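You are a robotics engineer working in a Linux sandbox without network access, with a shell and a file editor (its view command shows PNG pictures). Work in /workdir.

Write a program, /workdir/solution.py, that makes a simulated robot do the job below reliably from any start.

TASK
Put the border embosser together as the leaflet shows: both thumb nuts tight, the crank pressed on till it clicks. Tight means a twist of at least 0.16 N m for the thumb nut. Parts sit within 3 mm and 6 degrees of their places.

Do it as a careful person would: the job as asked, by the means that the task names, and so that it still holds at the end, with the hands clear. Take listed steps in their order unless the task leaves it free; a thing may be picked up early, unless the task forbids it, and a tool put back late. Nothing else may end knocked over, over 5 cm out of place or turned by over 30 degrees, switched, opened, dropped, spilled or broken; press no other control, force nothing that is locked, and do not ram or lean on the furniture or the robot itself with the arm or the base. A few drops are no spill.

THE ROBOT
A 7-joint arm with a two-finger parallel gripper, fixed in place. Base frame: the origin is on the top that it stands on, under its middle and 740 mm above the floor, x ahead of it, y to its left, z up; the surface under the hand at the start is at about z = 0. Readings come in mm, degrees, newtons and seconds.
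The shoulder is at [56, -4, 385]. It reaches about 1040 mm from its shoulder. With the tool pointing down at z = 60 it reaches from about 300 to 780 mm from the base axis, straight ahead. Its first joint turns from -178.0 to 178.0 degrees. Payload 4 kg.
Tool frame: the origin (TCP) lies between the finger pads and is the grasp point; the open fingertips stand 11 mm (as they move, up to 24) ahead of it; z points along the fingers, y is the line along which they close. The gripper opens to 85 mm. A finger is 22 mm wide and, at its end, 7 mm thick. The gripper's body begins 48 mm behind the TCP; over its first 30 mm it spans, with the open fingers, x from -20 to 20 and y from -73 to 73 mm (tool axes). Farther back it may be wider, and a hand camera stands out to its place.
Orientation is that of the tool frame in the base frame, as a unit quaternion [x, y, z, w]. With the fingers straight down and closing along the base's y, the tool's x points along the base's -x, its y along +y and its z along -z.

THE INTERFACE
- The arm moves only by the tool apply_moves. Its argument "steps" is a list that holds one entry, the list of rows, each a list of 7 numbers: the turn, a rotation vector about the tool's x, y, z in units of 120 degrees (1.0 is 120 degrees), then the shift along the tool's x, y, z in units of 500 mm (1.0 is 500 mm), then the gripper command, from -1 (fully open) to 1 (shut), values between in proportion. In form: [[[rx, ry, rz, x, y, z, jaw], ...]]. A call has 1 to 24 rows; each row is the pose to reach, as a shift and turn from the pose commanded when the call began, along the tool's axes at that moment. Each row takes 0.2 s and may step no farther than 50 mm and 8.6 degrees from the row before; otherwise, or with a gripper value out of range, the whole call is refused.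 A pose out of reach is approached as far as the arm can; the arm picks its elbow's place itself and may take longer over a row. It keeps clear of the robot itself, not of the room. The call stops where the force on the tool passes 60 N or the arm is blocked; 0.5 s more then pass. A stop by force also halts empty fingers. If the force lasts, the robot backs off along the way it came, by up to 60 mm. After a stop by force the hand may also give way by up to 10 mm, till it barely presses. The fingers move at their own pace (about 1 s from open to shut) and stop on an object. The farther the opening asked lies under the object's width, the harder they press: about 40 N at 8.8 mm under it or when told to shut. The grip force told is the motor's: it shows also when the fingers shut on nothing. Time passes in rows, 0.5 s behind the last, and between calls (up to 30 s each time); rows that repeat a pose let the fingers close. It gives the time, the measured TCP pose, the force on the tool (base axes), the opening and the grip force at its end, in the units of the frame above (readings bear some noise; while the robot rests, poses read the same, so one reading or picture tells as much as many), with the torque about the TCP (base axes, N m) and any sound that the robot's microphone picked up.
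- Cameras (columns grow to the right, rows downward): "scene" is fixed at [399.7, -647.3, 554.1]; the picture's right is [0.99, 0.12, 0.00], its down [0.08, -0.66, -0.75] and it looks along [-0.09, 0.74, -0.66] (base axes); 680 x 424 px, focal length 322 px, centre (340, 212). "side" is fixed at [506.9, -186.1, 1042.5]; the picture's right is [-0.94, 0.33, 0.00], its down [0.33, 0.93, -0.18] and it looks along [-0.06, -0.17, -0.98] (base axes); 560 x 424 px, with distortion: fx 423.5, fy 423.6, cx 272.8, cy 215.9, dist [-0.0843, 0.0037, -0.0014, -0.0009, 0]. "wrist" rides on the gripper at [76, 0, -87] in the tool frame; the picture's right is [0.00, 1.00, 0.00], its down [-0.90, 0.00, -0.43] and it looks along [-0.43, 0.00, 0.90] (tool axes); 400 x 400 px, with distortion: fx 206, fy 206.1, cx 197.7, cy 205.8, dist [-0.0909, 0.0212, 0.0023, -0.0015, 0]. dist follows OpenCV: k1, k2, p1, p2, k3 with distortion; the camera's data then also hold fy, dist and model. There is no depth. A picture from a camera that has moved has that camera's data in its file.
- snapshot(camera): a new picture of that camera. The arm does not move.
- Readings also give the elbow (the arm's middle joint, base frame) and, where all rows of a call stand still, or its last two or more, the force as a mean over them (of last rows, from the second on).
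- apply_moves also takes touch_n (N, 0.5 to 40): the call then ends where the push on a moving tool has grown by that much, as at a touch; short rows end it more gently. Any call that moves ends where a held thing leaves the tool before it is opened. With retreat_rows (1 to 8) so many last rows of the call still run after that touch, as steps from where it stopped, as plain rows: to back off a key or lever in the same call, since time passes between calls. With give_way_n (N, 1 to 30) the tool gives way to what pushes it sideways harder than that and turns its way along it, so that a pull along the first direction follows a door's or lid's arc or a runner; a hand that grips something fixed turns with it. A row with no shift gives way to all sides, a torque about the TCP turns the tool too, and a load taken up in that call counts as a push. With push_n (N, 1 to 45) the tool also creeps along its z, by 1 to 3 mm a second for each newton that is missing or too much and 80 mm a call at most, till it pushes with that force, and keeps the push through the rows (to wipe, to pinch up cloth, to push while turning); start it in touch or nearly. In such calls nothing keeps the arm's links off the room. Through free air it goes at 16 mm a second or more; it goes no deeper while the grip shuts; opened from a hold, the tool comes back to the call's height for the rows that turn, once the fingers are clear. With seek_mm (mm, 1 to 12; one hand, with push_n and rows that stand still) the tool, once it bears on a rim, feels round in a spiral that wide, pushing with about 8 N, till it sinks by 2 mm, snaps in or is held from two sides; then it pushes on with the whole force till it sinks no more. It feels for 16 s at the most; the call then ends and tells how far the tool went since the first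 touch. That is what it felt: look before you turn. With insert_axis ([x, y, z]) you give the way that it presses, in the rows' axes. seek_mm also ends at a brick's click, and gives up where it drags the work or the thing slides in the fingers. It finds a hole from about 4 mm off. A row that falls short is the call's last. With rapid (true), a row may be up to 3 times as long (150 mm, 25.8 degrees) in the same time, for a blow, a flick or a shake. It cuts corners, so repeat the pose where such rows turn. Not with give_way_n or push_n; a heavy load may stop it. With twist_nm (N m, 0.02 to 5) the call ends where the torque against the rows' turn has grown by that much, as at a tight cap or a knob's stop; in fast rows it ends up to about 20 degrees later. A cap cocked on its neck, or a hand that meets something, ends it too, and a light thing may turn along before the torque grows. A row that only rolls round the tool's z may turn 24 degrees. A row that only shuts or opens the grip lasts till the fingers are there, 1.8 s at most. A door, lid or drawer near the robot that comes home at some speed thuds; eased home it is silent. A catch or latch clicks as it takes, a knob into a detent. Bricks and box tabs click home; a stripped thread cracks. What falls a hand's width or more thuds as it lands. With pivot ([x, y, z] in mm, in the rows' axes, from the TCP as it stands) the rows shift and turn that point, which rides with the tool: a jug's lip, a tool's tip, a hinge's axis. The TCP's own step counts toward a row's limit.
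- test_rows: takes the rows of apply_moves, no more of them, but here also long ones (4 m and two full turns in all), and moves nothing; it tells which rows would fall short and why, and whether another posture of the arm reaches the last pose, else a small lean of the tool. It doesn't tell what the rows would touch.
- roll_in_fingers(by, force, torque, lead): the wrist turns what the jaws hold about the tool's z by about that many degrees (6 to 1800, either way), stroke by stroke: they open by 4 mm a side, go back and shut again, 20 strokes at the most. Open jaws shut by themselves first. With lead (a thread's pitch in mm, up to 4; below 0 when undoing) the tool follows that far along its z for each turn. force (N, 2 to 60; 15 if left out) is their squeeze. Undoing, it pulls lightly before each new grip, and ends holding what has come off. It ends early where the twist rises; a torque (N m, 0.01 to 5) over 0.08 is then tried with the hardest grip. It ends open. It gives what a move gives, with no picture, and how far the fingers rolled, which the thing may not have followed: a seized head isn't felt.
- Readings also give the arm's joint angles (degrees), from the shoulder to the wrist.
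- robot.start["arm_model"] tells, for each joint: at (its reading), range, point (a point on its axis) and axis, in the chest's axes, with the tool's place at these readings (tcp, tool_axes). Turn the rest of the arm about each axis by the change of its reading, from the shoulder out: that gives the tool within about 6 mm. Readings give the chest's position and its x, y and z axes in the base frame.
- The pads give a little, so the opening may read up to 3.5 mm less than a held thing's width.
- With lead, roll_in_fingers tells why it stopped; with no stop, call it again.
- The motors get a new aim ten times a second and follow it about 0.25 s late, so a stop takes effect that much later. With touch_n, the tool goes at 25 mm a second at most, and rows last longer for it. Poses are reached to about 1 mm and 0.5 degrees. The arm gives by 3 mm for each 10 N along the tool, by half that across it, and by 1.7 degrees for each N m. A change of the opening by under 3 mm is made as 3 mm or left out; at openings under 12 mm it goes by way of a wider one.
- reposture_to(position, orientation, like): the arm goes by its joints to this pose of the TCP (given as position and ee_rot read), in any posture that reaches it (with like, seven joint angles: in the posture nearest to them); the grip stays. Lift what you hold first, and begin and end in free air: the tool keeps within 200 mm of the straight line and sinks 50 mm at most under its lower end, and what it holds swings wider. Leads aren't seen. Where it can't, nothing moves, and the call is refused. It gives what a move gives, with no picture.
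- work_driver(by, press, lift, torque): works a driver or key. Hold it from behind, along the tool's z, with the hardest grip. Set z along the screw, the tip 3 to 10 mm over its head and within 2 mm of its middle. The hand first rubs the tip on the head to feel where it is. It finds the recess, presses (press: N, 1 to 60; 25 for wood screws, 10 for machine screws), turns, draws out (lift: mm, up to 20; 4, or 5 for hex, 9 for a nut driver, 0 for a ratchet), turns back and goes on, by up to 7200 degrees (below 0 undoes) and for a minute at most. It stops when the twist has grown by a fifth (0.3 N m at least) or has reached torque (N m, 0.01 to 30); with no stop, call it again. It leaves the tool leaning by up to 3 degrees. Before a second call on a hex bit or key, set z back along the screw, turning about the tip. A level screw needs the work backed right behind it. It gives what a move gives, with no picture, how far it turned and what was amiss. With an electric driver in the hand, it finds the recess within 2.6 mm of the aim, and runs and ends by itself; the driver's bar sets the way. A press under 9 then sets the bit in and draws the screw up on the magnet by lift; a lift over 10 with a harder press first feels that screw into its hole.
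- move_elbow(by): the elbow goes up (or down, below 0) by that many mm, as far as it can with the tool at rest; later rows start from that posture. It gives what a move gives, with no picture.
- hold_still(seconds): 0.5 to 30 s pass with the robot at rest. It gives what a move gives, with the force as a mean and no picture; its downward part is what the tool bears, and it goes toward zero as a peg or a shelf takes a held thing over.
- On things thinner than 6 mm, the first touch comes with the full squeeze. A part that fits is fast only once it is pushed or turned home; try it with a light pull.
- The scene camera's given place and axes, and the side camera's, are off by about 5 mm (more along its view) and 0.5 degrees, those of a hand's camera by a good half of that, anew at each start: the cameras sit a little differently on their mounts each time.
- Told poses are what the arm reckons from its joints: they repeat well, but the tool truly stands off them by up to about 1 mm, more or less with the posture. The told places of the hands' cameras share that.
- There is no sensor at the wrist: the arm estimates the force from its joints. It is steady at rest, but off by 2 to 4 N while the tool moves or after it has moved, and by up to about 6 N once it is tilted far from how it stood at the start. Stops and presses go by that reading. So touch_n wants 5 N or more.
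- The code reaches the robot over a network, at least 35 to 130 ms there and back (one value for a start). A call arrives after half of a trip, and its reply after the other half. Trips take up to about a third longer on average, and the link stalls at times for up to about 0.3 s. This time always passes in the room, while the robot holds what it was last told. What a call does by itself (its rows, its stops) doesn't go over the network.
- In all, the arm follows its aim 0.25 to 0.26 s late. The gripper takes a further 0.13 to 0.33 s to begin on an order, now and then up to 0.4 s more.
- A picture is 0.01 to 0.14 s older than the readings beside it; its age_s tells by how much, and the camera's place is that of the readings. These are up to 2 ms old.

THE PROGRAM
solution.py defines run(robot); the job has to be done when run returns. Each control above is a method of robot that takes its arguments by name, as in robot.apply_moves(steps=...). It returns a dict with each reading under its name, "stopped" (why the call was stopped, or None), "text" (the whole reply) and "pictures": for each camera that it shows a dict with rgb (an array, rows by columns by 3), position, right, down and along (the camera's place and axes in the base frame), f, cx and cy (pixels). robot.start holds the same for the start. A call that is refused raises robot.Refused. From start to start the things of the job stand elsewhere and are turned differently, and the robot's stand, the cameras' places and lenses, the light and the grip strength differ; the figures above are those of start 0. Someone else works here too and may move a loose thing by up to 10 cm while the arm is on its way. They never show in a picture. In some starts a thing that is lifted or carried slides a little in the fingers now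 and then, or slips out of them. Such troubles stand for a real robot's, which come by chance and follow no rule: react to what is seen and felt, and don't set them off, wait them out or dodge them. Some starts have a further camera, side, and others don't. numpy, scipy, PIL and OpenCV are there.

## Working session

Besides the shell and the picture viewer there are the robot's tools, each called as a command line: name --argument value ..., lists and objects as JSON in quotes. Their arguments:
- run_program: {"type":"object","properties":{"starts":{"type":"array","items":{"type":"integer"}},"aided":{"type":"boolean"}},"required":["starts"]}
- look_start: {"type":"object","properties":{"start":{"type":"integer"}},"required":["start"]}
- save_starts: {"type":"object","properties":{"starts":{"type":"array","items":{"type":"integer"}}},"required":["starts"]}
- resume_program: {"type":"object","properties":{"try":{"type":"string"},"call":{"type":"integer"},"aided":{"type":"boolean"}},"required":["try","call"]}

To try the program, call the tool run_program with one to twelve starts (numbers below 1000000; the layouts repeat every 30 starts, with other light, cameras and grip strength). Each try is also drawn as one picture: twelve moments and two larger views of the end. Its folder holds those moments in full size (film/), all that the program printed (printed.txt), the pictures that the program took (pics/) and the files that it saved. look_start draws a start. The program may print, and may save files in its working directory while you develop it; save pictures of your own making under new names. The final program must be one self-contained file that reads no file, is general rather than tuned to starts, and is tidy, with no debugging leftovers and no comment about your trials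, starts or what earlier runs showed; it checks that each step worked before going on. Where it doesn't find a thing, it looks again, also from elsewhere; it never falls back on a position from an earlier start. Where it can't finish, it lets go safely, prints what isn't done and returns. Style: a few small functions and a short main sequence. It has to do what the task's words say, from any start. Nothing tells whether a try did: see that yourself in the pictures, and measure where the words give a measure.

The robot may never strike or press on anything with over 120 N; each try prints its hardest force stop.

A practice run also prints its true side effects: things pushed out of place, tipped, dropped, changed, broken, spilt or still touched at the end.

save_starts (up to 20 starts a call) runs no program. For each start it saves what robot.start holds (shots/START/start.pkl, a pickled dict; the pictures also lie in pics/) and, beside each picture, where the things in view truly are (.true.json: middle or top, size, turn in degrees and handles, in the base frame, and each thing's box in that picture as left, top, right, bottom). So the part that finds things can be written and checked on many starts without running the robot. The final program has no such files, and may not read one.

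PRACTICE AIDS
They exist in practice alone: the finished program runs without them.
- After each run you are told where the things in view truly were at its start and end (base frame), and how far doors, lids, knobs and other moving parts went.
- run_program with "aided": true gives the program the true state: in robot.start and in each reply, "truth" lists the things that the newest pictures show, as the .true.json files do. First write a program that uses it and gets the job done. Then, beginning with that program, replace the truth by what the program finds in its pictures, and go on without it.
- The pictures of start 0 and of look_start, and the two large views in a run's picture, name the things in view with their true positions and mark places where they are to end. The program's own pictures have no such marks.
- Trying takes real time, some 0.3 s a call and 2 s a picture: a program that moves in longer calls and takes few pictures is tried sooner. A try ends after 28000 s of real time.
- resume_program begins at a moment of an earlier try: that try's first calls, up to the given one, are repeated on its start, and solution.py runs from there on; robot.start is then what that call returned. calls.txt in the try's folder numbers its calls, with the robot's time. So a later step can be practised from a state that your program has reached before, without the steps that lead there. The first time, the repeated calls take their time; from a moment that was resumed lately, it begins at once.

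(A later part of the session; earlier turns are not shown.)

run_program --starts '[98,100,103,101,102,105,107,109,111,117,92,104]' --aided true

```text
start 98: the program ran to its end; ended at 1633 s after 961 calls; force stops 0; side effects: none; picture: runs/028_start98/film.png
truly, at the start (base frame, mm): bronze bush middle [719.0, 320.0, 16.0], turned -16.0 degrees; bronze bush middle [523.0, 408.0, 16.0], turned 65.0 degrees; bronze bush middle [654.0, 466.0, 8.0], turned -23.0 degrees; bronze bush middle [159.0, 419.0, 16.0], turned 157.0 degrees; brass pattern roller middle [543.0, 146.0, 51.0], turned -103.0 degrees; rubber roller middle [302.0, 135.0, 42.0], turned 111.0 degrees; strip guide middle [680.0, 190.0, 34.0], turned 160.0 degrees; spacer sleeve middle [675.0, 270.0, 31.0], turned 180.0 degrees; strip guide middle [170.0, 190.0, 34.0], turned -160.0 degrees; spacer sleeve middle [175.0, 270.0, 31.0], turned 180.0 degrees; bridge plate middle [425.0, 332.0, 22.0], turned 180.0 degrees; thumb nut middle [738.0, 254.0, 15.0], turned -173.0 degrees; thumb nut middle [110.0, 306.0, 15.0], turned 72.0 degrees; hand crank middle [656.0, 371.0, 17.0], turned 67.0 degrees; border embosser board middle [425.0, 280.0, 13.0], turned 180.0 degrees; embosser base middle [425.0, 230.0, 50.0], turned 180.0 degrees
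truly, at the end (base frame, mm): bronze bush middle [410.0, 230.0, 25.0], turned -31.0 degrees; bronze bush middle [440.0, 231.0, 79.0], turned 51.0 degrees; bronze bush middle [410.0, 231.0, 79.0], turned -127.0 degrees; bronze bush middle [441.0, 231.0, 25.0], turned 112.0 degrees; brass pattern roller middle [410.0, 231.0, 60.0], turned -103.0 degrees; rubber roller middle [441.0, 230.0, 51.0], turned 111.0 degrees; strip guide middle [425.0, 201.0, 42.0], turned 180.0 degrees; spacer sleeve middle [487.0, 231.0, 47.0], turned -180.0 degrees; strip guide middle [425.0, 259.0, 42.0], turned 0.0 degrees; spacer sleeve middle [363.0, 230.0, 47.0], turned 153.0 degrees; bridge plate middle [425.0, 231.0, 74.0], turned -180.0 degrees; thumb nut middle [487.0, 230.0, 85.0], turned 70.0 degrees; thumb nut middle [363.0, 230.0, 85.0], turned -119.0 degrees; hand crank middle [391.0, 231.0, 113.0], turned -180.0 degrees; embosser base middle [425.0, 230.0, 50.0], turned -180.0 degrees; border embosser board middle [425.0, 280.0, 13.0], turned 180.0 degrees

start 100: the program ran to its end; ended at 1658 s after 901 calls; force stops 0; side effects: none; picture: runs/028_start100/film.png
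truly, at the start (base frame, mm): bronze bush middle [289.0, 306.0, 16.0], turned 169.0 degrees; bronze bush middle [363.0, 375.0, 16.0], turned -82.0 degrees; bronze bush middle [577.0, 274.0, 16.0], turned 95.0 degrees; bronze bush middle [471.0, 465.0, 8.0], turned -172.0 degrees; brass pattern roller middle [287.0, 184.0, 51.0], turned -119.0 degrees; rubber roller middle [570.0, 146.0, 42.0], turned -45.0 degrees; strip guide middle [680.0, 190.0, 34.0], turned 160.0 degrees; spacer sleeve middle [675.0, 270.0, 31.0], turned 180.0 degrees; strip guide middle [170.0, 190.0, 34.0], turned -160.0 degrees; spacer sleeve middle [175.0, 270.0, 31.0], turned 180.0 degrees; bridge plate middle [425.0, 332.0, 22.0], turned 180.0 degrees; thumb nut middle [744.0, 240.0, 15.0], turned 164.0 degrees; thumb nut middle [339.0, 426.0, 15.0], turned 90.0 degrees; hand crank middle [559.0, 434.0, 16.0], turned 33.0 degrees; embosser base middle [425.0, 230.0, 50.0], turned 180.0 degrees; border embosser board middle [425.0, 280.0, 13.0], turned 180.0 degrees
truly, at the end (base frame, mm): bronze bush middle [410.0, 229.0, 25.0], turned 143.0 degrees; bronze bush middle [441.0, 229.0, 79.0], turned -79.0 degrees; bronze bush middle [440.0, 229.0, 25.0], turned 96.0 degrees; bronze bush middle [410.0, 229.0, 79.0], turned 68.0 degrees; brass pattern roller middle [410.0, 230.0, 60.0], turned -143.0 degrees; rubber roller middle [440.0, 229.0, 51.0], turned -28.0 degrees; strip guide middle [424.0, 200.0, 42.0], turned 179.0 degrees; spacer sleeve middle [486.0, 228.0, 47.0], turned -178.0 degrees; strip guide middle [425.0, 258.0, 42.0], turned -1.0 degrees; spacer sleeve middle [362.0, 229.0, 47.0], turned 164.0 degrees; bridge plate middle [425.0, 229.0, 74.0], turned 179.0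 degrees; thumb nut middle [363.0, 229.0, 85.0], turned 65.0 degrees; thumb nut middle [487.0, 228.0, 85.0], turned -69.0 degrees; hand crank middle [391.0, 230.0, 113.0], turned 178.0 degrees; embosser base middle [425.0, 229.0, 50.0], turned 179.0 degrees; border embosser board middle [425.0, 280.0, 13.0], turned 180.0 degrees

start 103: the program ran to its end; ended at 1382 s after 704 calls; force stops 0; side effects: none; picture: runs/028_start103/film.png
truly, at the start (base frame, mm): bronze bush middle [431.0, 377.0, 16.0], turned 46.0 degrees; bronze bush middle [236.0, 366.0, 16.0], turned -14.0 degrees; bronze bush middle [463.0, 446.0, 11.0], turned -179.0 degrees; bronze bush middle [108.0, 317.0, 16.0], turned 127.0 degrees; brass pattern roller middle [481.0, 144.0, 51.0], turned -130.0 degrees; rubber roller middle [274.0, 161.0, 42.0], turned -33.0 degrees; strip guide middle [680.0, 190.0, 34.0], turned 160.0 degrees; spacer sleeve middle [675.0, 270.0, 31.0], turned 180.0 degrees; strip guide middle [170.0, 190.0, 34.0], turned -160.0 degrees; spacer sleeve middle [175.0, 270.0, 31.0], turned -180.0 degrees; bridge plate middle [425.0, 332.0, 22.0], turned -180.0 degrees; thumb nut middle [643.0, 404.0, 15.0], turned -10.0 degrees; thumb nut middle [300.0, 408.0, 15.0], turned -29.0 degrees; hand crank middle [185.0, 431.0, 13.0], turned -43.0 degrees; embosser base middle [425.0, 230.0, 50.0], turned -180.0 degrees; border embosser board middle [425.0, 280.0, 13.0], turned -180.0 degrees
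truly, at the end (base frame, mm): bronze bush middle [441.0, 230.0, 25.0], turned -44.0 degrees; bronze bush middle [441.0, 230.0, 79.0], turned -44.0 degrees; bronze bush middle [411.0, 230.0, 79.0], turned 132.0 degrees; bronze bush middle [410.0, 230.0, 25.0], turned 82.0 degrees; brass pattern roller middle [410.0, 230.0, 60.0], turned -129.0 degrees; rubber roller middle [441.0, 231.0, 51.0], turned -33.0 degrees; strip guide middle [425.0, 201.0, 42.0], turned 180.0 degrees; spacer sleeve middle [487.0, 230.0, 47.0], turned 180.0 degrees; strip guide middle [425.0, 259.0, 42.0], turned 0.0 degrees; spacer sleeve middle [363.0, 230.0, 47.0], turned 150.0 degrees; bridge plate middle [426.0, 230.0, 74.0], turned -180.0 degrees; thumb nut middle [487.0, 230.0, 85.0], turned -143.0 degrees; thumb nut middle [363.0, 230.0, 85.0], turned 167.0 degrees; hand crank middle [391.0, 230.0, 113.0], turned -179.0 degrees; embosser base middle [425.0, 230.0, 50.0], turned -180.0 degrees; border embosser board middle [425.0, 280.0, 13.0], turned 180.0 degrees

start 101: the program ran to its end; ended at 1476 s after 780 calls; force stops 0; side effects: none; picture: runs/028_start101/film.png
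truly, at the start (base frame, mm): bronze bush middle [504.0, 461.0, 16.0], turned -58.0 degrees; bronze bush middle [175.0, 433.0, 16.0], turned 89.0 degrees; bronze bush middle [539.0, 286.0, 16.0], turned -21.0 degrees; bronze bush middle [456.0, 451.0, 16.0], turned 8.0 degrees; brass pattern roller middle [669.0, 246.0, 23.0], turned -81.0 degrees; rubber roller middle [339.0, 198.0, 42.0], turned -164.0 degrees; strip guide middle [822.0, 142.0, 10.0], turned -165.0 degrees; spacer sleeve middle [675.0, 320.0, 31.0], turned 180.0 degrees; strip guide middle [170.0, 240.0, 34.0], turned -160.0 degrees; spacer sleeve middle [175.0, 320.0, 31.0], turned 180.0 degrees; bridge plate middle [425.0, 382.0, 22.0], turned 180.0 degrees; thumb nut middle [288.0, 441.0, 15.0], turned -59.0 degrees; thumb nut middle [136.0, 331.0, 15.0], turned 88.0 degrees; hand crank middle [748.0, 359.0, 17.0], turned 122.0 degrees; border embosser leaflet middle [405.0, 18.0, 133.0], turned -177.0 degrees; embosser base middle [425.0, 280.0, 50.0], turned 180.0 degrees
truly, at the end (base frame, mm): bronze bush middle [411.0, 280.0, 79.0], turned -76.0 degrees; bronze bush middle [441.0, 280.0, 25.0], turned 45.0 degrees; bronze bush middle [410.0, 280.0, 25.0], turned -22.0 degrees; bronze bush middle [441.0, 280.0, 79.0], turned -6.0 degrees; brass pattern roller middle [411.0, 280.0, 60.0], turned -38.0 degrees; rubber roller middle [441.0, 280.0, 51.0], turned -166.0 degrees; strip guide middle [426.0, 309.0, 42.0], turned 179.0 degrees; spacer sleeve middle [488.0, 280.0, 47.0], turned -180.0 degrees; strip guide middle [425.0, 251.0, 42.0], turned -180.0 degrees; spacer sleeve middle [363.0, 280.0, 47.0], turned 150.0 degrees; bridge plate middle [426.0, 280.0, 74.0], turned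 180.0 degrees; thumb nut middle [363.0, 280.0, 85.0], turned 154.0 degrees; thumb nut middle [487.0, 280.0, 85.0], turned -96.0 degrees; hand crank middle [391.0, 280.0, 113.0], turned -179.0 degrees; embosser base middle [425.0, 280.0, 50.0], turned 180.0 degrees; border embosser board middle [425.0, 330.0, 13.0], turned 180.0 degrees

start 102: the program ran to its end; ended at 1565 s after 882 calls; force stops 0; side effects: none; picture: runs/028_start102/film.png
truly, at the start (base frame, mm): bronze bush middle [557.0, 278.0, 16.0], turned 92.0 degrees; bronze bush middle [205.0, 363.0, 16.0], turned -73.0 degrees; bronze bush middle [735.0, 279.0, 16.0], turned 3.0 degrees; bronze bush middle [95.0, 301.0, 16.0], turned -51.0 degrees; brass pattern roller middle [542.0, 127.0, 22.0], turned -17.0 degrees; rubber roller middle [286.0, 189.0, 42.0], turned 162.0 degrees; strip guide middle [680.0, 240.0, 34.0], turned 160.0 degrees; spacer sleeve middle [675.0, 320.0, 31.0], turned -180.0 degrees; strip guide middle [170.0, 240.0, 34.0], turned -160.0 degrees; spacer sleeve middle [175.0, 320.0, 31.0], turned -180.0 degrees; bridge plate middle [425.0, 382.0, 22.0], turned -180.0 degrees; thumb nut middle [334.0, 462.0, 15.0], turned -11.0 degrees; thumb nut middle [546.0, 366.0, 15.0], turned 167.0 degrees; hand crank middle [647.0, 415.0, 17.0], turned -32.0 degrees; border embosser leaflet middle [353.0, 21.0, 133.0], turned 175.0 degrees; embosser base middle [425.0, 280.0, 50.0], turned -180.0 degrees
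truly, at the end (base frame, mm): bronze bush middle [410.0, 281.0, 79.0], turned 106.0 degrees; bronze bush middle [441.0, 280.0, 25.0], turned -118.0 degrees; bronze bush middle [441.0, 280.0, 79.0], turned 18.0 degrees; bronze bush middle [410.0, 280.0, 25.0], turned -75.0 degrees; brass pattern roller middle [410.0, 281.0, 60.0], turned 180.0 degrees; rubber roller middle [440.0, 280.0, 51.0], turned 145.0 degrees; strip guide middle [426.0, 309.0, 42.0], turned -180.0 degrees; spacer sleeve middle [363.0, 281.0, 47.0], turned -165.0 degrees; strip guide middle [425.0, 252.0, 42.0], turned 180.0 degrees; spacer sleeve middle [488.0, 280.0, 47.0], turned 135.0 degrees; bridge plate middle [426.0, 281.0, 74.0], turned 180.0 degrees; thumb nut middle [487.0, 280.0, 85.0], turned -168.0 degrees; thumb nut middle [363.0, 280.0, 85.0], turned 45.0 degrees; hand crank middle [391.0, 281.0, 113.0], turned 179.0 degrees; embosser base middle [425.0, 280.0, 50.0], turned 180.0 degrees; border embosser board middle [425.0, 330.0, 13.0], turned 180.0 degrees

start 105: the program ran to its end; ended at 1351 s after 715 calls; force stops 0; side effects: none; picture: runs/028_start105/film.png
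truly, at the start (base frame, mm): bronze bush middle [729.0, 240.0, 16.0], turned -111.0 degrees; bronze bush middle [131.0, 308.0, 16.0], turned 4.0 degrees; bronze bush middle [600.0, 400.0, 16.0], turned -52.0 degrees; bronze bush middle [558.0, 386.0, 16.0], turned 100.0 degrees; brass pattern roller middle [415.0, 132.0, 51.0], turned -177.0 degrees; rubber roller middle [363.0, 89.0, 18.0], turned 17.0 degrees; strip guide middle [680.0, 190.0, 34.0], turned 160.0 degrees; spacer sleeve middle [675.0, 270.0, 31.0], turned 180.0 degrees; strip guide middle [170.0, 190.0, 34.0], turned -160.0 degrees; spacer sleeve middle [175.0, 270.0, 31.0], turned 180.0 degrees; bridge plate middle [425.0, 332.0, 22.0], turned 180.0 degrees; thumb nut middle [541.0, 309.0, 15.0], turned 2.0 degrees; thumb nut middle [285.0, 333.0, 15.0], turned 92.0 degrees; hand crank middle [411.0, 414.0, 17.0], turned -2.0 degrees; border embosser board middle [425.0, 280.0, 13.0], turned 180.0 degrees; embosser base middle [425.0, 230.0, 50.0], turned 180.0 degrees
truly, at the end (base frame, mm): bronze bush middle [410.0, 230.0, 25.0], turned -96.0 degrees; bronze bush middle [441.0, 231.0, 79.0], turned -41.0 degrees; bronze bush middle [410.0, 231.0, 79.0], turned -52.0 degrees; bronze bush middle [441.0, 230.0, 25.0], turned 87.0 degrees; brass pattern roller middle [410.0, 231.0, 60.0], turned -177.0 degrees; rubber roller middle [441.0, 231.0, 51.0], turned -113.0 degrees; strip guide middle [426.0, 201.0, 42.0], turned -180.0 degrees; spacer sleeve middle [488.0, 230.0, 47.0], turned -180.0 degrees; strip guide middle [425.0, 259.0, 42.0], turned 0.0 degrees; spacer sleeve middle [364.0, 230.0, 47.0], turned 150.0 degrees; bridge plate middle [426.0, 231.0, 74.0], turned -180.0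 degrees; thumb nut middle [363.0, 230.0, 85.0], turned -124.0 degrees; thumb nut middle [487.0, 230.0, 85.0], turned -71.0 degrees; hand crank middle [391.0, 231.0, 113.0], turned 180.0 degrees; embosser base middle [425.0, 230.0, 50.0], turned -180.0 degrees; border embosser board middle [425.0, 280.0, 13.0], turned 180.0 degrees

start 107: the program ran to its end; ended at 1337 s after 672 calls; force stops 0; side effects: none; picture: runs/028_start107/film.png
truly, at the start (base frame, mm): bronze bush middle [740.0, 422.0, 16.0], turned -130.0 degrees; bronze bush middle [358.0, 491.0, 10.0], turned -167.0 degrees; bronze bush middle [694.0, 398.0, 16.0], turned 91.0 degrees; bronze bush middle [316.0, 297.0, 16.0], turned -158.0 degrees; brass pattern roller middle [601.0, 184.0, 51.0], turned 60.0 degrees; rubber roller middle [430.0, 200.0, 42.0], turned 124.0 degrees; strip guide middle [680.0, 240.0, 34.0], turned 160.0 degrees; spacer sleeve middle [675.0, 320.0, 31.0], turned 180.0 degrees; strip guide middle [170.0, 240.0, 34.0], turned -160.0 degrees; spacer sleeve middle [175.0, 320.0, 31.0], turned 180.0 degrees; bridge plate middle [425.0, 382.0, 22.0], turned 180.0 degrees; thumb nut middle [710.0, 487.0, 11.0], turned 149.0 degrees; thumb nut middle [269.0, 314.0, 15.0], turned -160.0 degrees; hand crank middle [597.0, 437.0, 17.0], turned 176.0 degrees; border embosser leaflet middle [507.0, 30.0, 133.0], turned -175.0 degrees; embosser base middle [425.0, 280.0, 50.0], turned 180.0 degrees
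truly, at the end (base frame, mm): bronze bush middle [410.0, 281.0, 25.0], turned -159.0 degrees; bronze bush middle [410.0, 281.0, 79.0], turned 142.0 degrees; bronze bush middle [440.0, 280.0, 25.0], turned 91.0 degrees; bronze bush middle [440.0, 281.0, 79.0], turned -143.0 degrees; brass pattern roller middle [410.0, 281.0, 60.0], turned 60.0 degrees; rubber roller middle [440.0, 280.0, 51.0], turned 124.0 degrees; strip guide middle [425.0, 252.0, 42.0], turned 180.0 degrees; spacer sleeve middle [487.0, 280.0, 47.0], turned 180.0 degrees; strip guide middle [425.0, 309.0, 42.0], turned -180.0 degrees; spacer sleeve middle [363.0, 281.0, 47.0], turned 149.0 degrees; bridge plate middle [425.0, 281.0, 74.0], turned 180.0 degrees; thumb nut middle [363.0, 280.0, 85.0], turned -40.0 degrees; thumb nut middle [487.0, 280.0, 85.0], turned 38.0 degrees; hand crank middle [391.0, 281.0, 113.0], turned 180.0 degrees; embosser base middle [425.0, 280.0, 50.0], turned 180.0 degrees; border embosser board middle [425.0, 330.0, 13.0], turned 180.0 degrees

start 109: the program ran to its end; ended at 1464 s after 785 calls; force stops 0; side effects: none; picture: runs/028_start109/film.png
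truly, at the start (base frame, mm): bronze bush middle [229.0, -238.0, 16.0], turned -89.0 degrees; bronze bush middle [684.0, 110.0, 16.0], turned 114.0 degrees; bronze bush middle [598.0, -94.0, 16.0], turned 68.0 degrees; bronze bush middle [534.0, 38.0, 16.0], turned -11.0 degrees; brass pattern roller middle [240.0, -102.0, 51.0], turned -37.0 degrees; rubber roller middle [430.0, 82.0, 42.0], turned -62.0 degrees; strip guide middle [219.0, -191.0, 34.0], turned 25.0 degrees; spacer sleeve middle [279.0, -244.0, 31.0], turned 45.0 degrees; strip guide middle [580.0, 170.0, 34.0], turned 65.0 degrees; spacer sleeve middle [633.0, 110.0, 31.0], turned 45.0 degrees; bridge plate middle [500.0, -111.0, 22.0], turned 45.0 degrees; thumb nut middle [397.0, -219.0, 15.0], turned -62.0 degrees; thumb nut middle [771.0, 13.0, 12.0], turned 164.0 degrees; hand crank middle [410.0, -341.0, 13.0], turned -122.0 degrees; embosser base middle [428.0, -39.0, 50.0], turned 45.0 degrees; border embosser board middle [463.0, -74.0, 13.0], turned 45.0 degrees
truly, at the end (base frame, mm): bronze bush middle [439.0, -29.0, 25.0], turned -14.0 degrees; bronze bush middle [418.0, -50.0, 79.0], turned 100.0 degrees; bronze bush middle [440.0, -29.0, 79.0], turned 99.0 degrees; bronze bush middle [417.0, -50.0, 25.0], turned 7.0 degrees; brass pattern roller middle [439.0, -29.0, 60.0], turned 23.0 degrees; rubber roller middle [417.0, -50.0, 51.0], turned -79.0 degrees; strip guide middle [449.0, -60.0, 42.0], turned 46.0 degrees; spacer sleeve middle [472.0, 5.0, 47.0], turned 90.0 degrees; strip guide middle [408.0, -19.0, 42.0], turned 45.0 degrees; spacer sleeve middle [385.0, -83.0, 47.0], turned 31.0 degrees; bridge plate middle [429.0, -40.0, 74.0], turned 45.0 degrees; thumb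 nut middle [385.0, -84.0, 85.0], turned -175.0 degrees; thumb nut middle [472.0, 4.0, 85.0], turned 58.0 degrees; hand crank middle [453.0, -15.0, 113.0], turned 46.0 degrees; embosser base middle [428.0, -40.0, 50.0], turned 45.0 degrees; border embosser board middle [463.0, -74.0, 13.0], turned 45.0 degrees

start 111: the program ran to its end; ended at 1327 s after 681 calls; force stops 0; side effects: none; picture: runs/028_start111/film.png
truly, at the start (base frame, mm): bronze bush middle [762.0, 325.0, 16.0], turned -145.0 degrees; bronze bush middle [108.0, 248.0, 16.0], turned -80.0 degrees; bronze bush middle [532.0, 308.0, 16.0], turned 2.0 degrees; bronze bush middle [331.0, 405.0, 16.0], turned -47.0 degrees; brass pattern roller middle [645.0, 143.0, 51.0], turned 65.0 degrees; rubber roller middle [316.0, 186.0, 25.0], turned -128.0 degrees; strip guide middle [680.0, 190.0, 34.0], turned 160.0 degrees; spacer sleeve middle [675.0, 270.0, 31.0], turned 180.0 degrees; strip guide middle [170.0, 190.0, 34.0], turned -160.0 degrees; spacer sleeve middle [175.0, 270.0, 31.0], turned -180.0 degrees; bridge plate middle [425.0, 332.0, 22.0], turned 180.0 degrees; thumb nut middle [730.0, 133.0, 15.0], turned 150.0 degrees; thumb nut middle [241.0, 342.0, 15.0], turned -166.0 degrees; hand crank middle [587.0, 365.0, 17.0], turned 66.0 degrees; border embosser board middle [425.0, 280.0, 13.0], turned 180.0 degrees; embosser base middle [425.0, 230.0, 50.0], turned 180.0 degrees
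truly, at the end (base frame, mm): bronze bush middle [441.0, 230.0, 79.0], turned -145.0 degrees; bronze bush middle [410.0, 230.0, 25.0], turned -126.0 degrees; bronze bush middle [441.0, 230.0, 25.0], turned 2.0 degrees; bronze bush middle [411.0, 230.0, 79.0], turned -78.0 degrees; brass pattern roller middle [411.0, 230.0, 60.0], turned 64.0 degrees; rubber roller middle [441.0, 230.0, 51.0], turned -144.0 degrees; strip guide middle [425.0, 201.0, 42.0], turned 180.0 degrees; spacer sleeve middle [487.0, 230.0, 47.0], turned -180.0 degrees; strip guide middle [425.0, 259.0, 42.0], turned 0.0 degrees; spacer sleeve middle [363.0, 230.0, 47.0], turned 150.0 degrees; bridge plate middle [426.0, 230.0, 74.0], turned 180.0 degrees; thumb nut middle [487.0, 230.0, 85.0], turned 32.0 degrees; thumb nut middle [363.0, 230.0, 85.0], turned 31.0 degrees; hand crank middle [391.0, 231.0, 113.0], turned 179.0 degrees; embosser base middle [425.0, 230.0, 50.0], turned 180.0 degrees; border embosser board middle [425.0, 280.0, 13.0], turned 180.0 degrees

start 117: the program ran to its end; ended at 1413 s after 720 calls; force stops 0; side effects: none; picture: runs/028_start117/film.png
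truly, at the start (base frame, mm): bronze bush middle [224.0, 202.0, 16.0], turned 160.0 degrees; bronze bush middle [664.0, 106.0, 16.0], turned 54.0 degrees; bronze bush middle [537.0, -72.0, 16.0], turned 102.0 degrees; bronze bush middle [483.0, -50.0, 16.0], turned 165.0 degrees; brass pattern roller middle [402.0, 203.0, 51.0], turned -29.0 degrees; rubber roller middle [668.0, 212.0, 42.0], turned -25.0 degrees; strip guide middle [270.0, 160.0, 34.0], turned -20.0 degrees; spacer sleeve middle [275.0, 80.0, 31.0], turned 0.0 degrees; strip guide middle [780.0, 160.0, 34.0], turned 20.0 degrees; spacer sleeve middle [775.0, 80.0, 31.0], turned 0.0 degrees; bridge plate middle [525.0, 18.0, 22.0], turned 0.0 degrees; thumb nut middle [605.0, -56.0, 15.0], turned 141.0 degrees; thumb nut middle [768.0, -76.0, 15.0], turned -45.0 degrees; hand crank middle [393.0, 0.0, 17.0], turned -129.0 degrees
truly, at the end (base frame, mm): bronze bush middle [540.0, 120.0, 79.0], turned 130.0 degrees; bronze bush middle [540.0, 120.0, 25.0], turned 54.0 degrees; bronze bush middle [509.0, 120.0, 25.0], turned 86.0 degrees; bronze bush middle [510.0, 120.0, 79.0], turned -180.0 degrees; brass pattern roller middle [540.0, 120.0, 60.0], turned -59.0 degrees; rubber roller middle [509.0, 120.0, 51.0], turned -24.0 degrees; strip guide middle [524.0, 149.0, 42.0], turned -1.0 degrees; spacer sleeve middle [463.0, 120.0, 47.0], turned 0.0 degrees; strip guide middle [525.0, 91.0, 42.0], turned -179.0 degrees; spacer sleeve middle [587.0, 119.0, 47.0], turned 16.0 degrees; bridge plate middle [525.0, 120.0, 74.0], turned 0.0 degrees; thumb nut middle [587.0, 120.0, 85.0], turned 30.0 degrees; thumb nut middle [463.0, 119.0, 85.0], turned 177.0 degrees; hand crank middle [559.0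, 120.0, 113.0], turned 0.0 degrees; embosser base middle [525.0, 120.0, 50.0], turned 0.0 degrees; border embosser board middle [525.0, 70.0, 13.0], turned 0.0 degrees

start 92: the program ran to its end; ended at 1269 s after 626 calls; force stops 0; side effects: none; picture: runs/028_start92/film.png
truly, at the start (base frame, mm): bronze bush middle [267.0, 369.0, 16.0], turned -68.0 degrees; bronze bush middle [307.0, 385.0, 16.0], turned 100.0 degrees; bronze bush middle [544.0, 332.0, 16.0], turned -166.0 degrees; bronze bush middle [393.0, 372.0, 16.0], turned -93.0 degrees; brass pattern roller middle [660.0, 72.0, 43.0], turned -59.0 degrees; rubber roller middle [452.0, 145.0, 42.0], turned 77.0 degrees; strip guide middle [680.0, 190.0, 34.0], turned 160.0 degrees; spacer sleeve middle [675.0, 270.0, 31.0], turned 180.0 degrees; strip guide middle [170.0, 190.0, 34.0], turned -160.0 degrees; spacer sleeve middle [175.0, 270.0, 31.0], turned 180.0 degrees; bridge plate middle [425.0, 332.0, 22.0], turned 180.0 degrees; thumb nut middle [741.0, 141.0, 15.0], turned -52.0 degrees; thumb nut middle [311.0, 241.0, 15.0], turned -127.0 degrees; hand crank middle [542.0, 438.0, 13.0], turned -75.0 degrees; embosser base middle [425.0, 230.0, 50.0], turned 180.0 degrees; border embosser board middle [425.0, 280.0, 13.0], turned 180.0 degrees
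truly, at the end (base frame, mm): bronze bush middle [410.0, 232.0, 25.0], turned -95.0 degrees; bronze bush middle [441.0, 233.0, 25.0], turned 73.0 degrees; bronze bush middle [410.0, 233.0, 79.0], turned -161.0 degrees; bronze bush middle [441.0, 233.0, 79.0], turned -106.0 degrees; brass pattern roller middle [410.0, 232.0, 60.0], turned -58.0 degrees; rubber roller middle [441.0, 233.0, 51.0], turned 94.0 degrees; strip guide middle [426.0, 204.0, 42.0], turned -178.0 degrees; spacer sleeve middle [487.0, 234.0, 47.0], turned -178.0 degrees; strip guide middle [424.0, 261.0, 42.0], turned 2.0 degrees; spacer sleeve middle [363.0, 231.0, 47.0], turned 151.0 degrees; bridge plate middle [425.0, 233.0, 74.0], turned -179.0 degrees; thumb nut middle [487.0, 234.0, 85.0], turned -162.0 degrees; thumb nut middle [363.0, 231.0, 85.0], turned 105.0 degrees; hand crank middle [391.0, 232.0, 113.0], turned -177.0 degrees; embosser base middle [425.0, 232.0, 50.0], turned -179.0 degrees; border embosser board middle [425.0, 280.0, 13.0], turned 180.0 degrees

start 104: the program ran to its end; ended at 1382 s after 720 calls; force stops 0; side effects: none; picture: runs/028_start104/film.png
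truly, at the start (base frame, mm): bronze bush middle [182.0, -303.0, 16.0], turned -148.0 degrees; bronze bush middle [322.0, -238.0, 16.0], turned 35.0 degrees; bronze bush middle [291.0, -438.0, 9.0], turned 26.0 degrees; bronze bush middle [609.0, -280.0, 16.0], turned 70.0 degrees; brass pattern roller middle [238.0, -137.0, 51.0], turned 115.0 degrees; rubber roller middle [648.0, -154.0, 42.0], turned -61.0 degrees; strip guide middle [220.0, -190.0, 34.0], turned -20.0 degrees; spacer sleeve middle [225.0, -270.0, 31.0], turned 0.0 degrees; strip guide middle [730.0, -190.0, 34.0], turned 20.0 degrees; spacer sleeve middle [725.0, -270.0, 31.0], turned 0.0 degrees; bridge plate middle [475.0, -332.0, 22.0], turned 0.0 degrees; thumb nut middle [167.0, -167.0, 15.0], turned 165.0 degrees; thumb nut middle [726.0, -314.0, 15.0], turned 115.0 degrees; hand crank middle [437.0, -395.0, 17.0], turned 36.0 degrees; embosser base middle [475.0, -230.0, 50.0], turned 0.0 degrees; border embosser board middle [475.0, -280.0, 13.0], turned 0.0 degrees
truly, at the end (base frame, mm): bronze bush middle [491.0, -230.0, 79.0], turned -102.0 degrees; bronze bush middle [491.0, -230.0, 25.0], turned 51.0 degrees; bronze bush middle [460.0, -230.0, 25.0], turned 52.0 degrees; bronze bush middle [461.0, -231.0, 79.0], turned 70.0 degrees; brass pattern roller middle [491.0, -230.0, 60.0], turned 127.0 degrees; rubber roller middle [461.0, -230.0, 51.0], turned -76.0 degrees; strip guide middle [476.0, -201.0, 42.0], turned 180.0 degrees; spacer sleeve middle [537.0, -230.0, 47.0], turned 31.0 degrees; strip guide middle [475.0, -259.0, 42.0], turned 0.0 degrees; spacer sleeve middle [414.0, -230.0, 47.0], turned -15.0 degrees; bridge plate middle [476.0, -230.0, 74.0], turned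 0.0 degrees; thumb nut middle [413.0, -230.0, 85.0], turned 60.0 degrees; thumb nut middle [537.0, -230.0, 85.0], turned -19.0 degrees; hand crank middle [511.0, -230.0, 113.0], turned 0.0 degrees; embosser base middle [475.0, -230.0, 50.0], turned 0.0 degrees; border embosser board middle [475.0, -280.0, 13.0], turned 0.0 degrees
```

```bash
cd /workdir; cp -r src old/src_028; cat runs/028_*/printed.txt | head; python3 lg.py runs/028_start98 runs/028_start100 runs/028_start92 | cut -c1-200
```

```text
===== runs/028_start98
  #6 BASE True 1 s0.62 [-1.6 -0.4] 0.9 [(array([-4. , 1.4]), np.float64(0.1))]
  #78 review BUSH [-113.7 92.7 6.4] t60 s0.03 [err [-180.4 -181.6 -1.6] t0] REJECTED
  stock: PLATE [-0.3 -101.8 14. ] t0 s1.00 CRANK [-231.6 -139.2 8.6] t90 s0.51 BUSH [-229.8 -234.3 0.4] t180 s0.31 MISSING ['bush'] 
S0  stock: PLATE [-0.1 -101.5 14. ] t0 s1.00 CRANK [-231.5 -138.7 8.6] t90 s0.51 BUSH [-229.8 -233.8 0.4] t180 s0.31 MISSING ['bush'] 
S1  stock: PLATE [0.2 -101.1 14. ] t0 s1.00 CRANK [-231. -139.1 8.6] t90 s0.51 BUSH [-229. -234.3 0.4] t180 s0.31 MISSING ['bush'] 
S4  #307 held change [-0. 0.1 -2.4] 0.1 [err [0.3 1.6 1.7] t1]
S5  plan stage [120. -160. -0.] t0 cost 1.3 w12 tip [3. 0. 25.5] lean 14/14 gaps 7/7
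S7  #424 {} the held thing left the tool{}
  #424 FAILED in travel: the arm was stopped on its way; pos [341.8 240.5 148.9] op 9.2
  #434 sits False [0.5 -0.6 -0.1] s-0.07 raised -0.09 [err [57.9 -25.4 16.2] t0] base 0.52
  #474 GONE NUT [-311.8 -24.6 8.5] t0 s0.41 [err [30.1 49.5 1.5] t0]
  stock: PLATE [0.9 -101.5 14. ] t0 s1.00 CRANK [-230.3 -139.8 8.6] t90 s0.51 BUSH [-228.1 -235. 0.4] t180 s0.31 MISSING ['bush'] 
S9  stock: CRANK [-230.3 -140.2 8.6] t90 s0.51 BUSH [-228.2 -235.4 0.4] t180 s0.31 MISSING ['bush'] 
S10  stock: CRANK [-231.8 -137.7 8.6] t90 s0.51 BUSH [-230.2 -232.9 0.4] t180 s0.31 MISSING ['bush'] 
  plan stage [164.3 -154. 15.2] t100 cost 18.8 w22 tip [6. 0. 6.5] lean 54/26 gaps 7/7
  #715 GONE BUSH [171.3 -160.3 12.9] t100 s0.30 [err [-6.5 6. 2.9] t59]
  stock: CRANK [-230. -140.7 8.6] t90 s0.51 BUSH [165.5 -155.1 10.4] t60 s0.38 MISSING [] 
roll 720     ; roll 720     ; roll 720     ; roll 120 stop  ; roll 1 stop  ; roll 0 stop  ; roll 720     ; roll 720     ; roll 720     ; roll 97 stop  ; roll 2 stop  ; roll 17 stop  ; S13  plan stage 
  plan stage [9. -140.5 0. ] t0 cost 14.5 w14 tip [41. 2. 27.5] lean 34/56 gaps 7/7
  #947 {'push_n': 35} {'heard': 'snap'}
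 #961 t1633 cpu194 end
===== runs/028_start100
  #6 BASE True 1 s0.64 [0. -1.6] 1.1 [(array([0.2, 2.2]), np.float64(-0.1))]
  stock: PLATE [0.2 -101.6 14. ] t0 s1.00 BUSH [-151.6 -43.4 10. ] t3 s0.56 CRANK [-134.2 -203.3 8.4] t73 s0.51 BUSH [-45.6 -235.2 0.4] t180 s0.44 MISSING [] 
S5  plan stage [160. -160. -0.] t0 cost 1.3 w12 tip [3. 0. 25.5] lean 14/14 gaps 7/7
S6  #303 {'push_n': 12} {'': [-0.9, -2.6, -1.2]}
  #303 lower True [-1. -2.7 -0.6]
S9  #396 {} the held thing left the tool{}
  #396 FAILED in travel: the arm was stopped on its way; pos [403.4 309.9 115.4] op 12.8
  #406 sits False [-0.5 0.2 -0.1] s-0.19 raised -0.23 [err [0.4 -0.3 53.8] t0] base 0.53
  stock: CRANK [-132.3 -205.8 8.4] t73 s0.51 BUSH [-43.3 -236.7 0.4] t180 s0.44 BUSH [25.7 -111.7 11. ] t90 s0.44 MISSING [] 
  plan stage [110. -120. -0.] t0 cost 7.9 w22 tip [0. 0. 9.5] lean 48/42 gaps 7/7
S10  plan stage [154.5 -153.9 15.2] t100 cost 19.2 w22 tip [6. 0. 6.5] lean 54/26 gaps 7/7
  plan stage [230. -160. -0.] t0 cost 8.4 w22 tip [2. 0. 10.5] lean 41/49 gaps 7/7
roll 720     ; roll 720     ; roll 720     ; roll 120 stop  ; roll 1 stop  ; roll 1 stop  ; S12  #652 FAILED in pick: the fingers did not close on the thumb nut; pos [740.5 239. 35. ] op 19.1
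  #662 sits False [1. 1.5 -0.1] s-0.37 raised -0.38 [err [-124. 1.8 8.7] t0] base 0.51
  #670 review NUT [-313.5 -26. 14. ] t90 s-0.36 [err [76.8 -12.7 7. ] t0] REJECTED
  stock: CRANK [-130.3 -206.8 8.4] t73 s0.51 MISSING [] 
  #735 {'push_n': 12} it sank and bears again, or is held from two sides{'': [-1.7, -1.8, -5.3]}
roll 720     ; roll 720     ; roll 720     ; roll 130 stop  ; roll 1 stop  ; roll 0 stop  ; S13  #773 review CRANK [-131.4 -208.3 4.5] t90 s0.46 [err [-0.5 -0.3 -2.5] t76]
  plan stage [-0.5 -150. 0. ] t0 cost 19.1 w14 tip [41. 3. 21.5] lean 41/49 gaps 2.5/2.5
  #786 held change [-9. 0.2 8.5] 0.0 [err [2.1 2.1 -11. ] t15]
  #787 lower True [-0.3 -0.3 -3.7]
  #810 held change [0.1 0.3 12.3] -0.0 [err [6.8 -8.4 9. ] t38]
  #813 lower True [-0.4 -0.5 2.6]
  #823 sits False [-0.5 0.1 -0. ] s-0.06 raised -0.09 [err [8.9 -8.8 5. ] t34] base 0.51
  #855 sits False [-0.3 1.1 -0.1] s0.35 raised 0.39 [err [-0.3 -0.9 0. ] t0] base 0.52
  #863 review CRANK [34.1 -1.4 107.6] t0 s0.35 [err [0. 0.5 1.6] t0]
  #870 FAILED in pick: the fingers did not close on the hand crank; pos [411.4 229.5 108.9] op 22.0
  #887 {'push_n': 35} {'heard': 'snap'}
 #901 t1658 cpu146 end
===== runs/028_start92
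  stock: PLATE [-0.1 -101.5 14. ] t0 s1.00 CRANK [-117.3 -206.3 6. ] t90 s0.43 MISSING [] 
S5  plan stage [120. -160. 0.] t0 cost 1.3 w12 tip [3. 0. 25.5] lean 14/14 gaps 7/7
  #243 held change [-0.5 -0.3 -1.4] 0.1 [err [-0.1 0.4 1.7] t1]
S11  #464 {'push_n': 12} {'': [0.0, 3.5, -1.0]}
  #464 lower True [-0.3 3.1 -1.2]
  #474 BASE True 2 s0.46 [-0.7 -2.5] 1.6 [(array([0.3, 0.2]), np.float64(0.2))]
roll 720     ; roll 720     ; roll 720     ; roll 117 stop  ; roll 1 stop  ; roll 2 stop  ; S12  #519 {'push_n': 12} {'': [-0.1, -0.6, -4.8]}
roll 720     ; roll 720     ; roll 720     ; roll 130 stop  ; roll 2 stop  ; roll 2 stop  ; S13  plan stage [35. -185.5 0. ] t0 cost 13.5 w14 tip [41. 5. 22.5] lean 60/28 gaps 7/7
  #570 held change [0.3 0.5 -0.2] -0.2 [err [0.9 0.1 2. ] t2]
  #612 {'push_n': 35} {'heard': 'snap'}
 #626 t1270 cpu106 end
```

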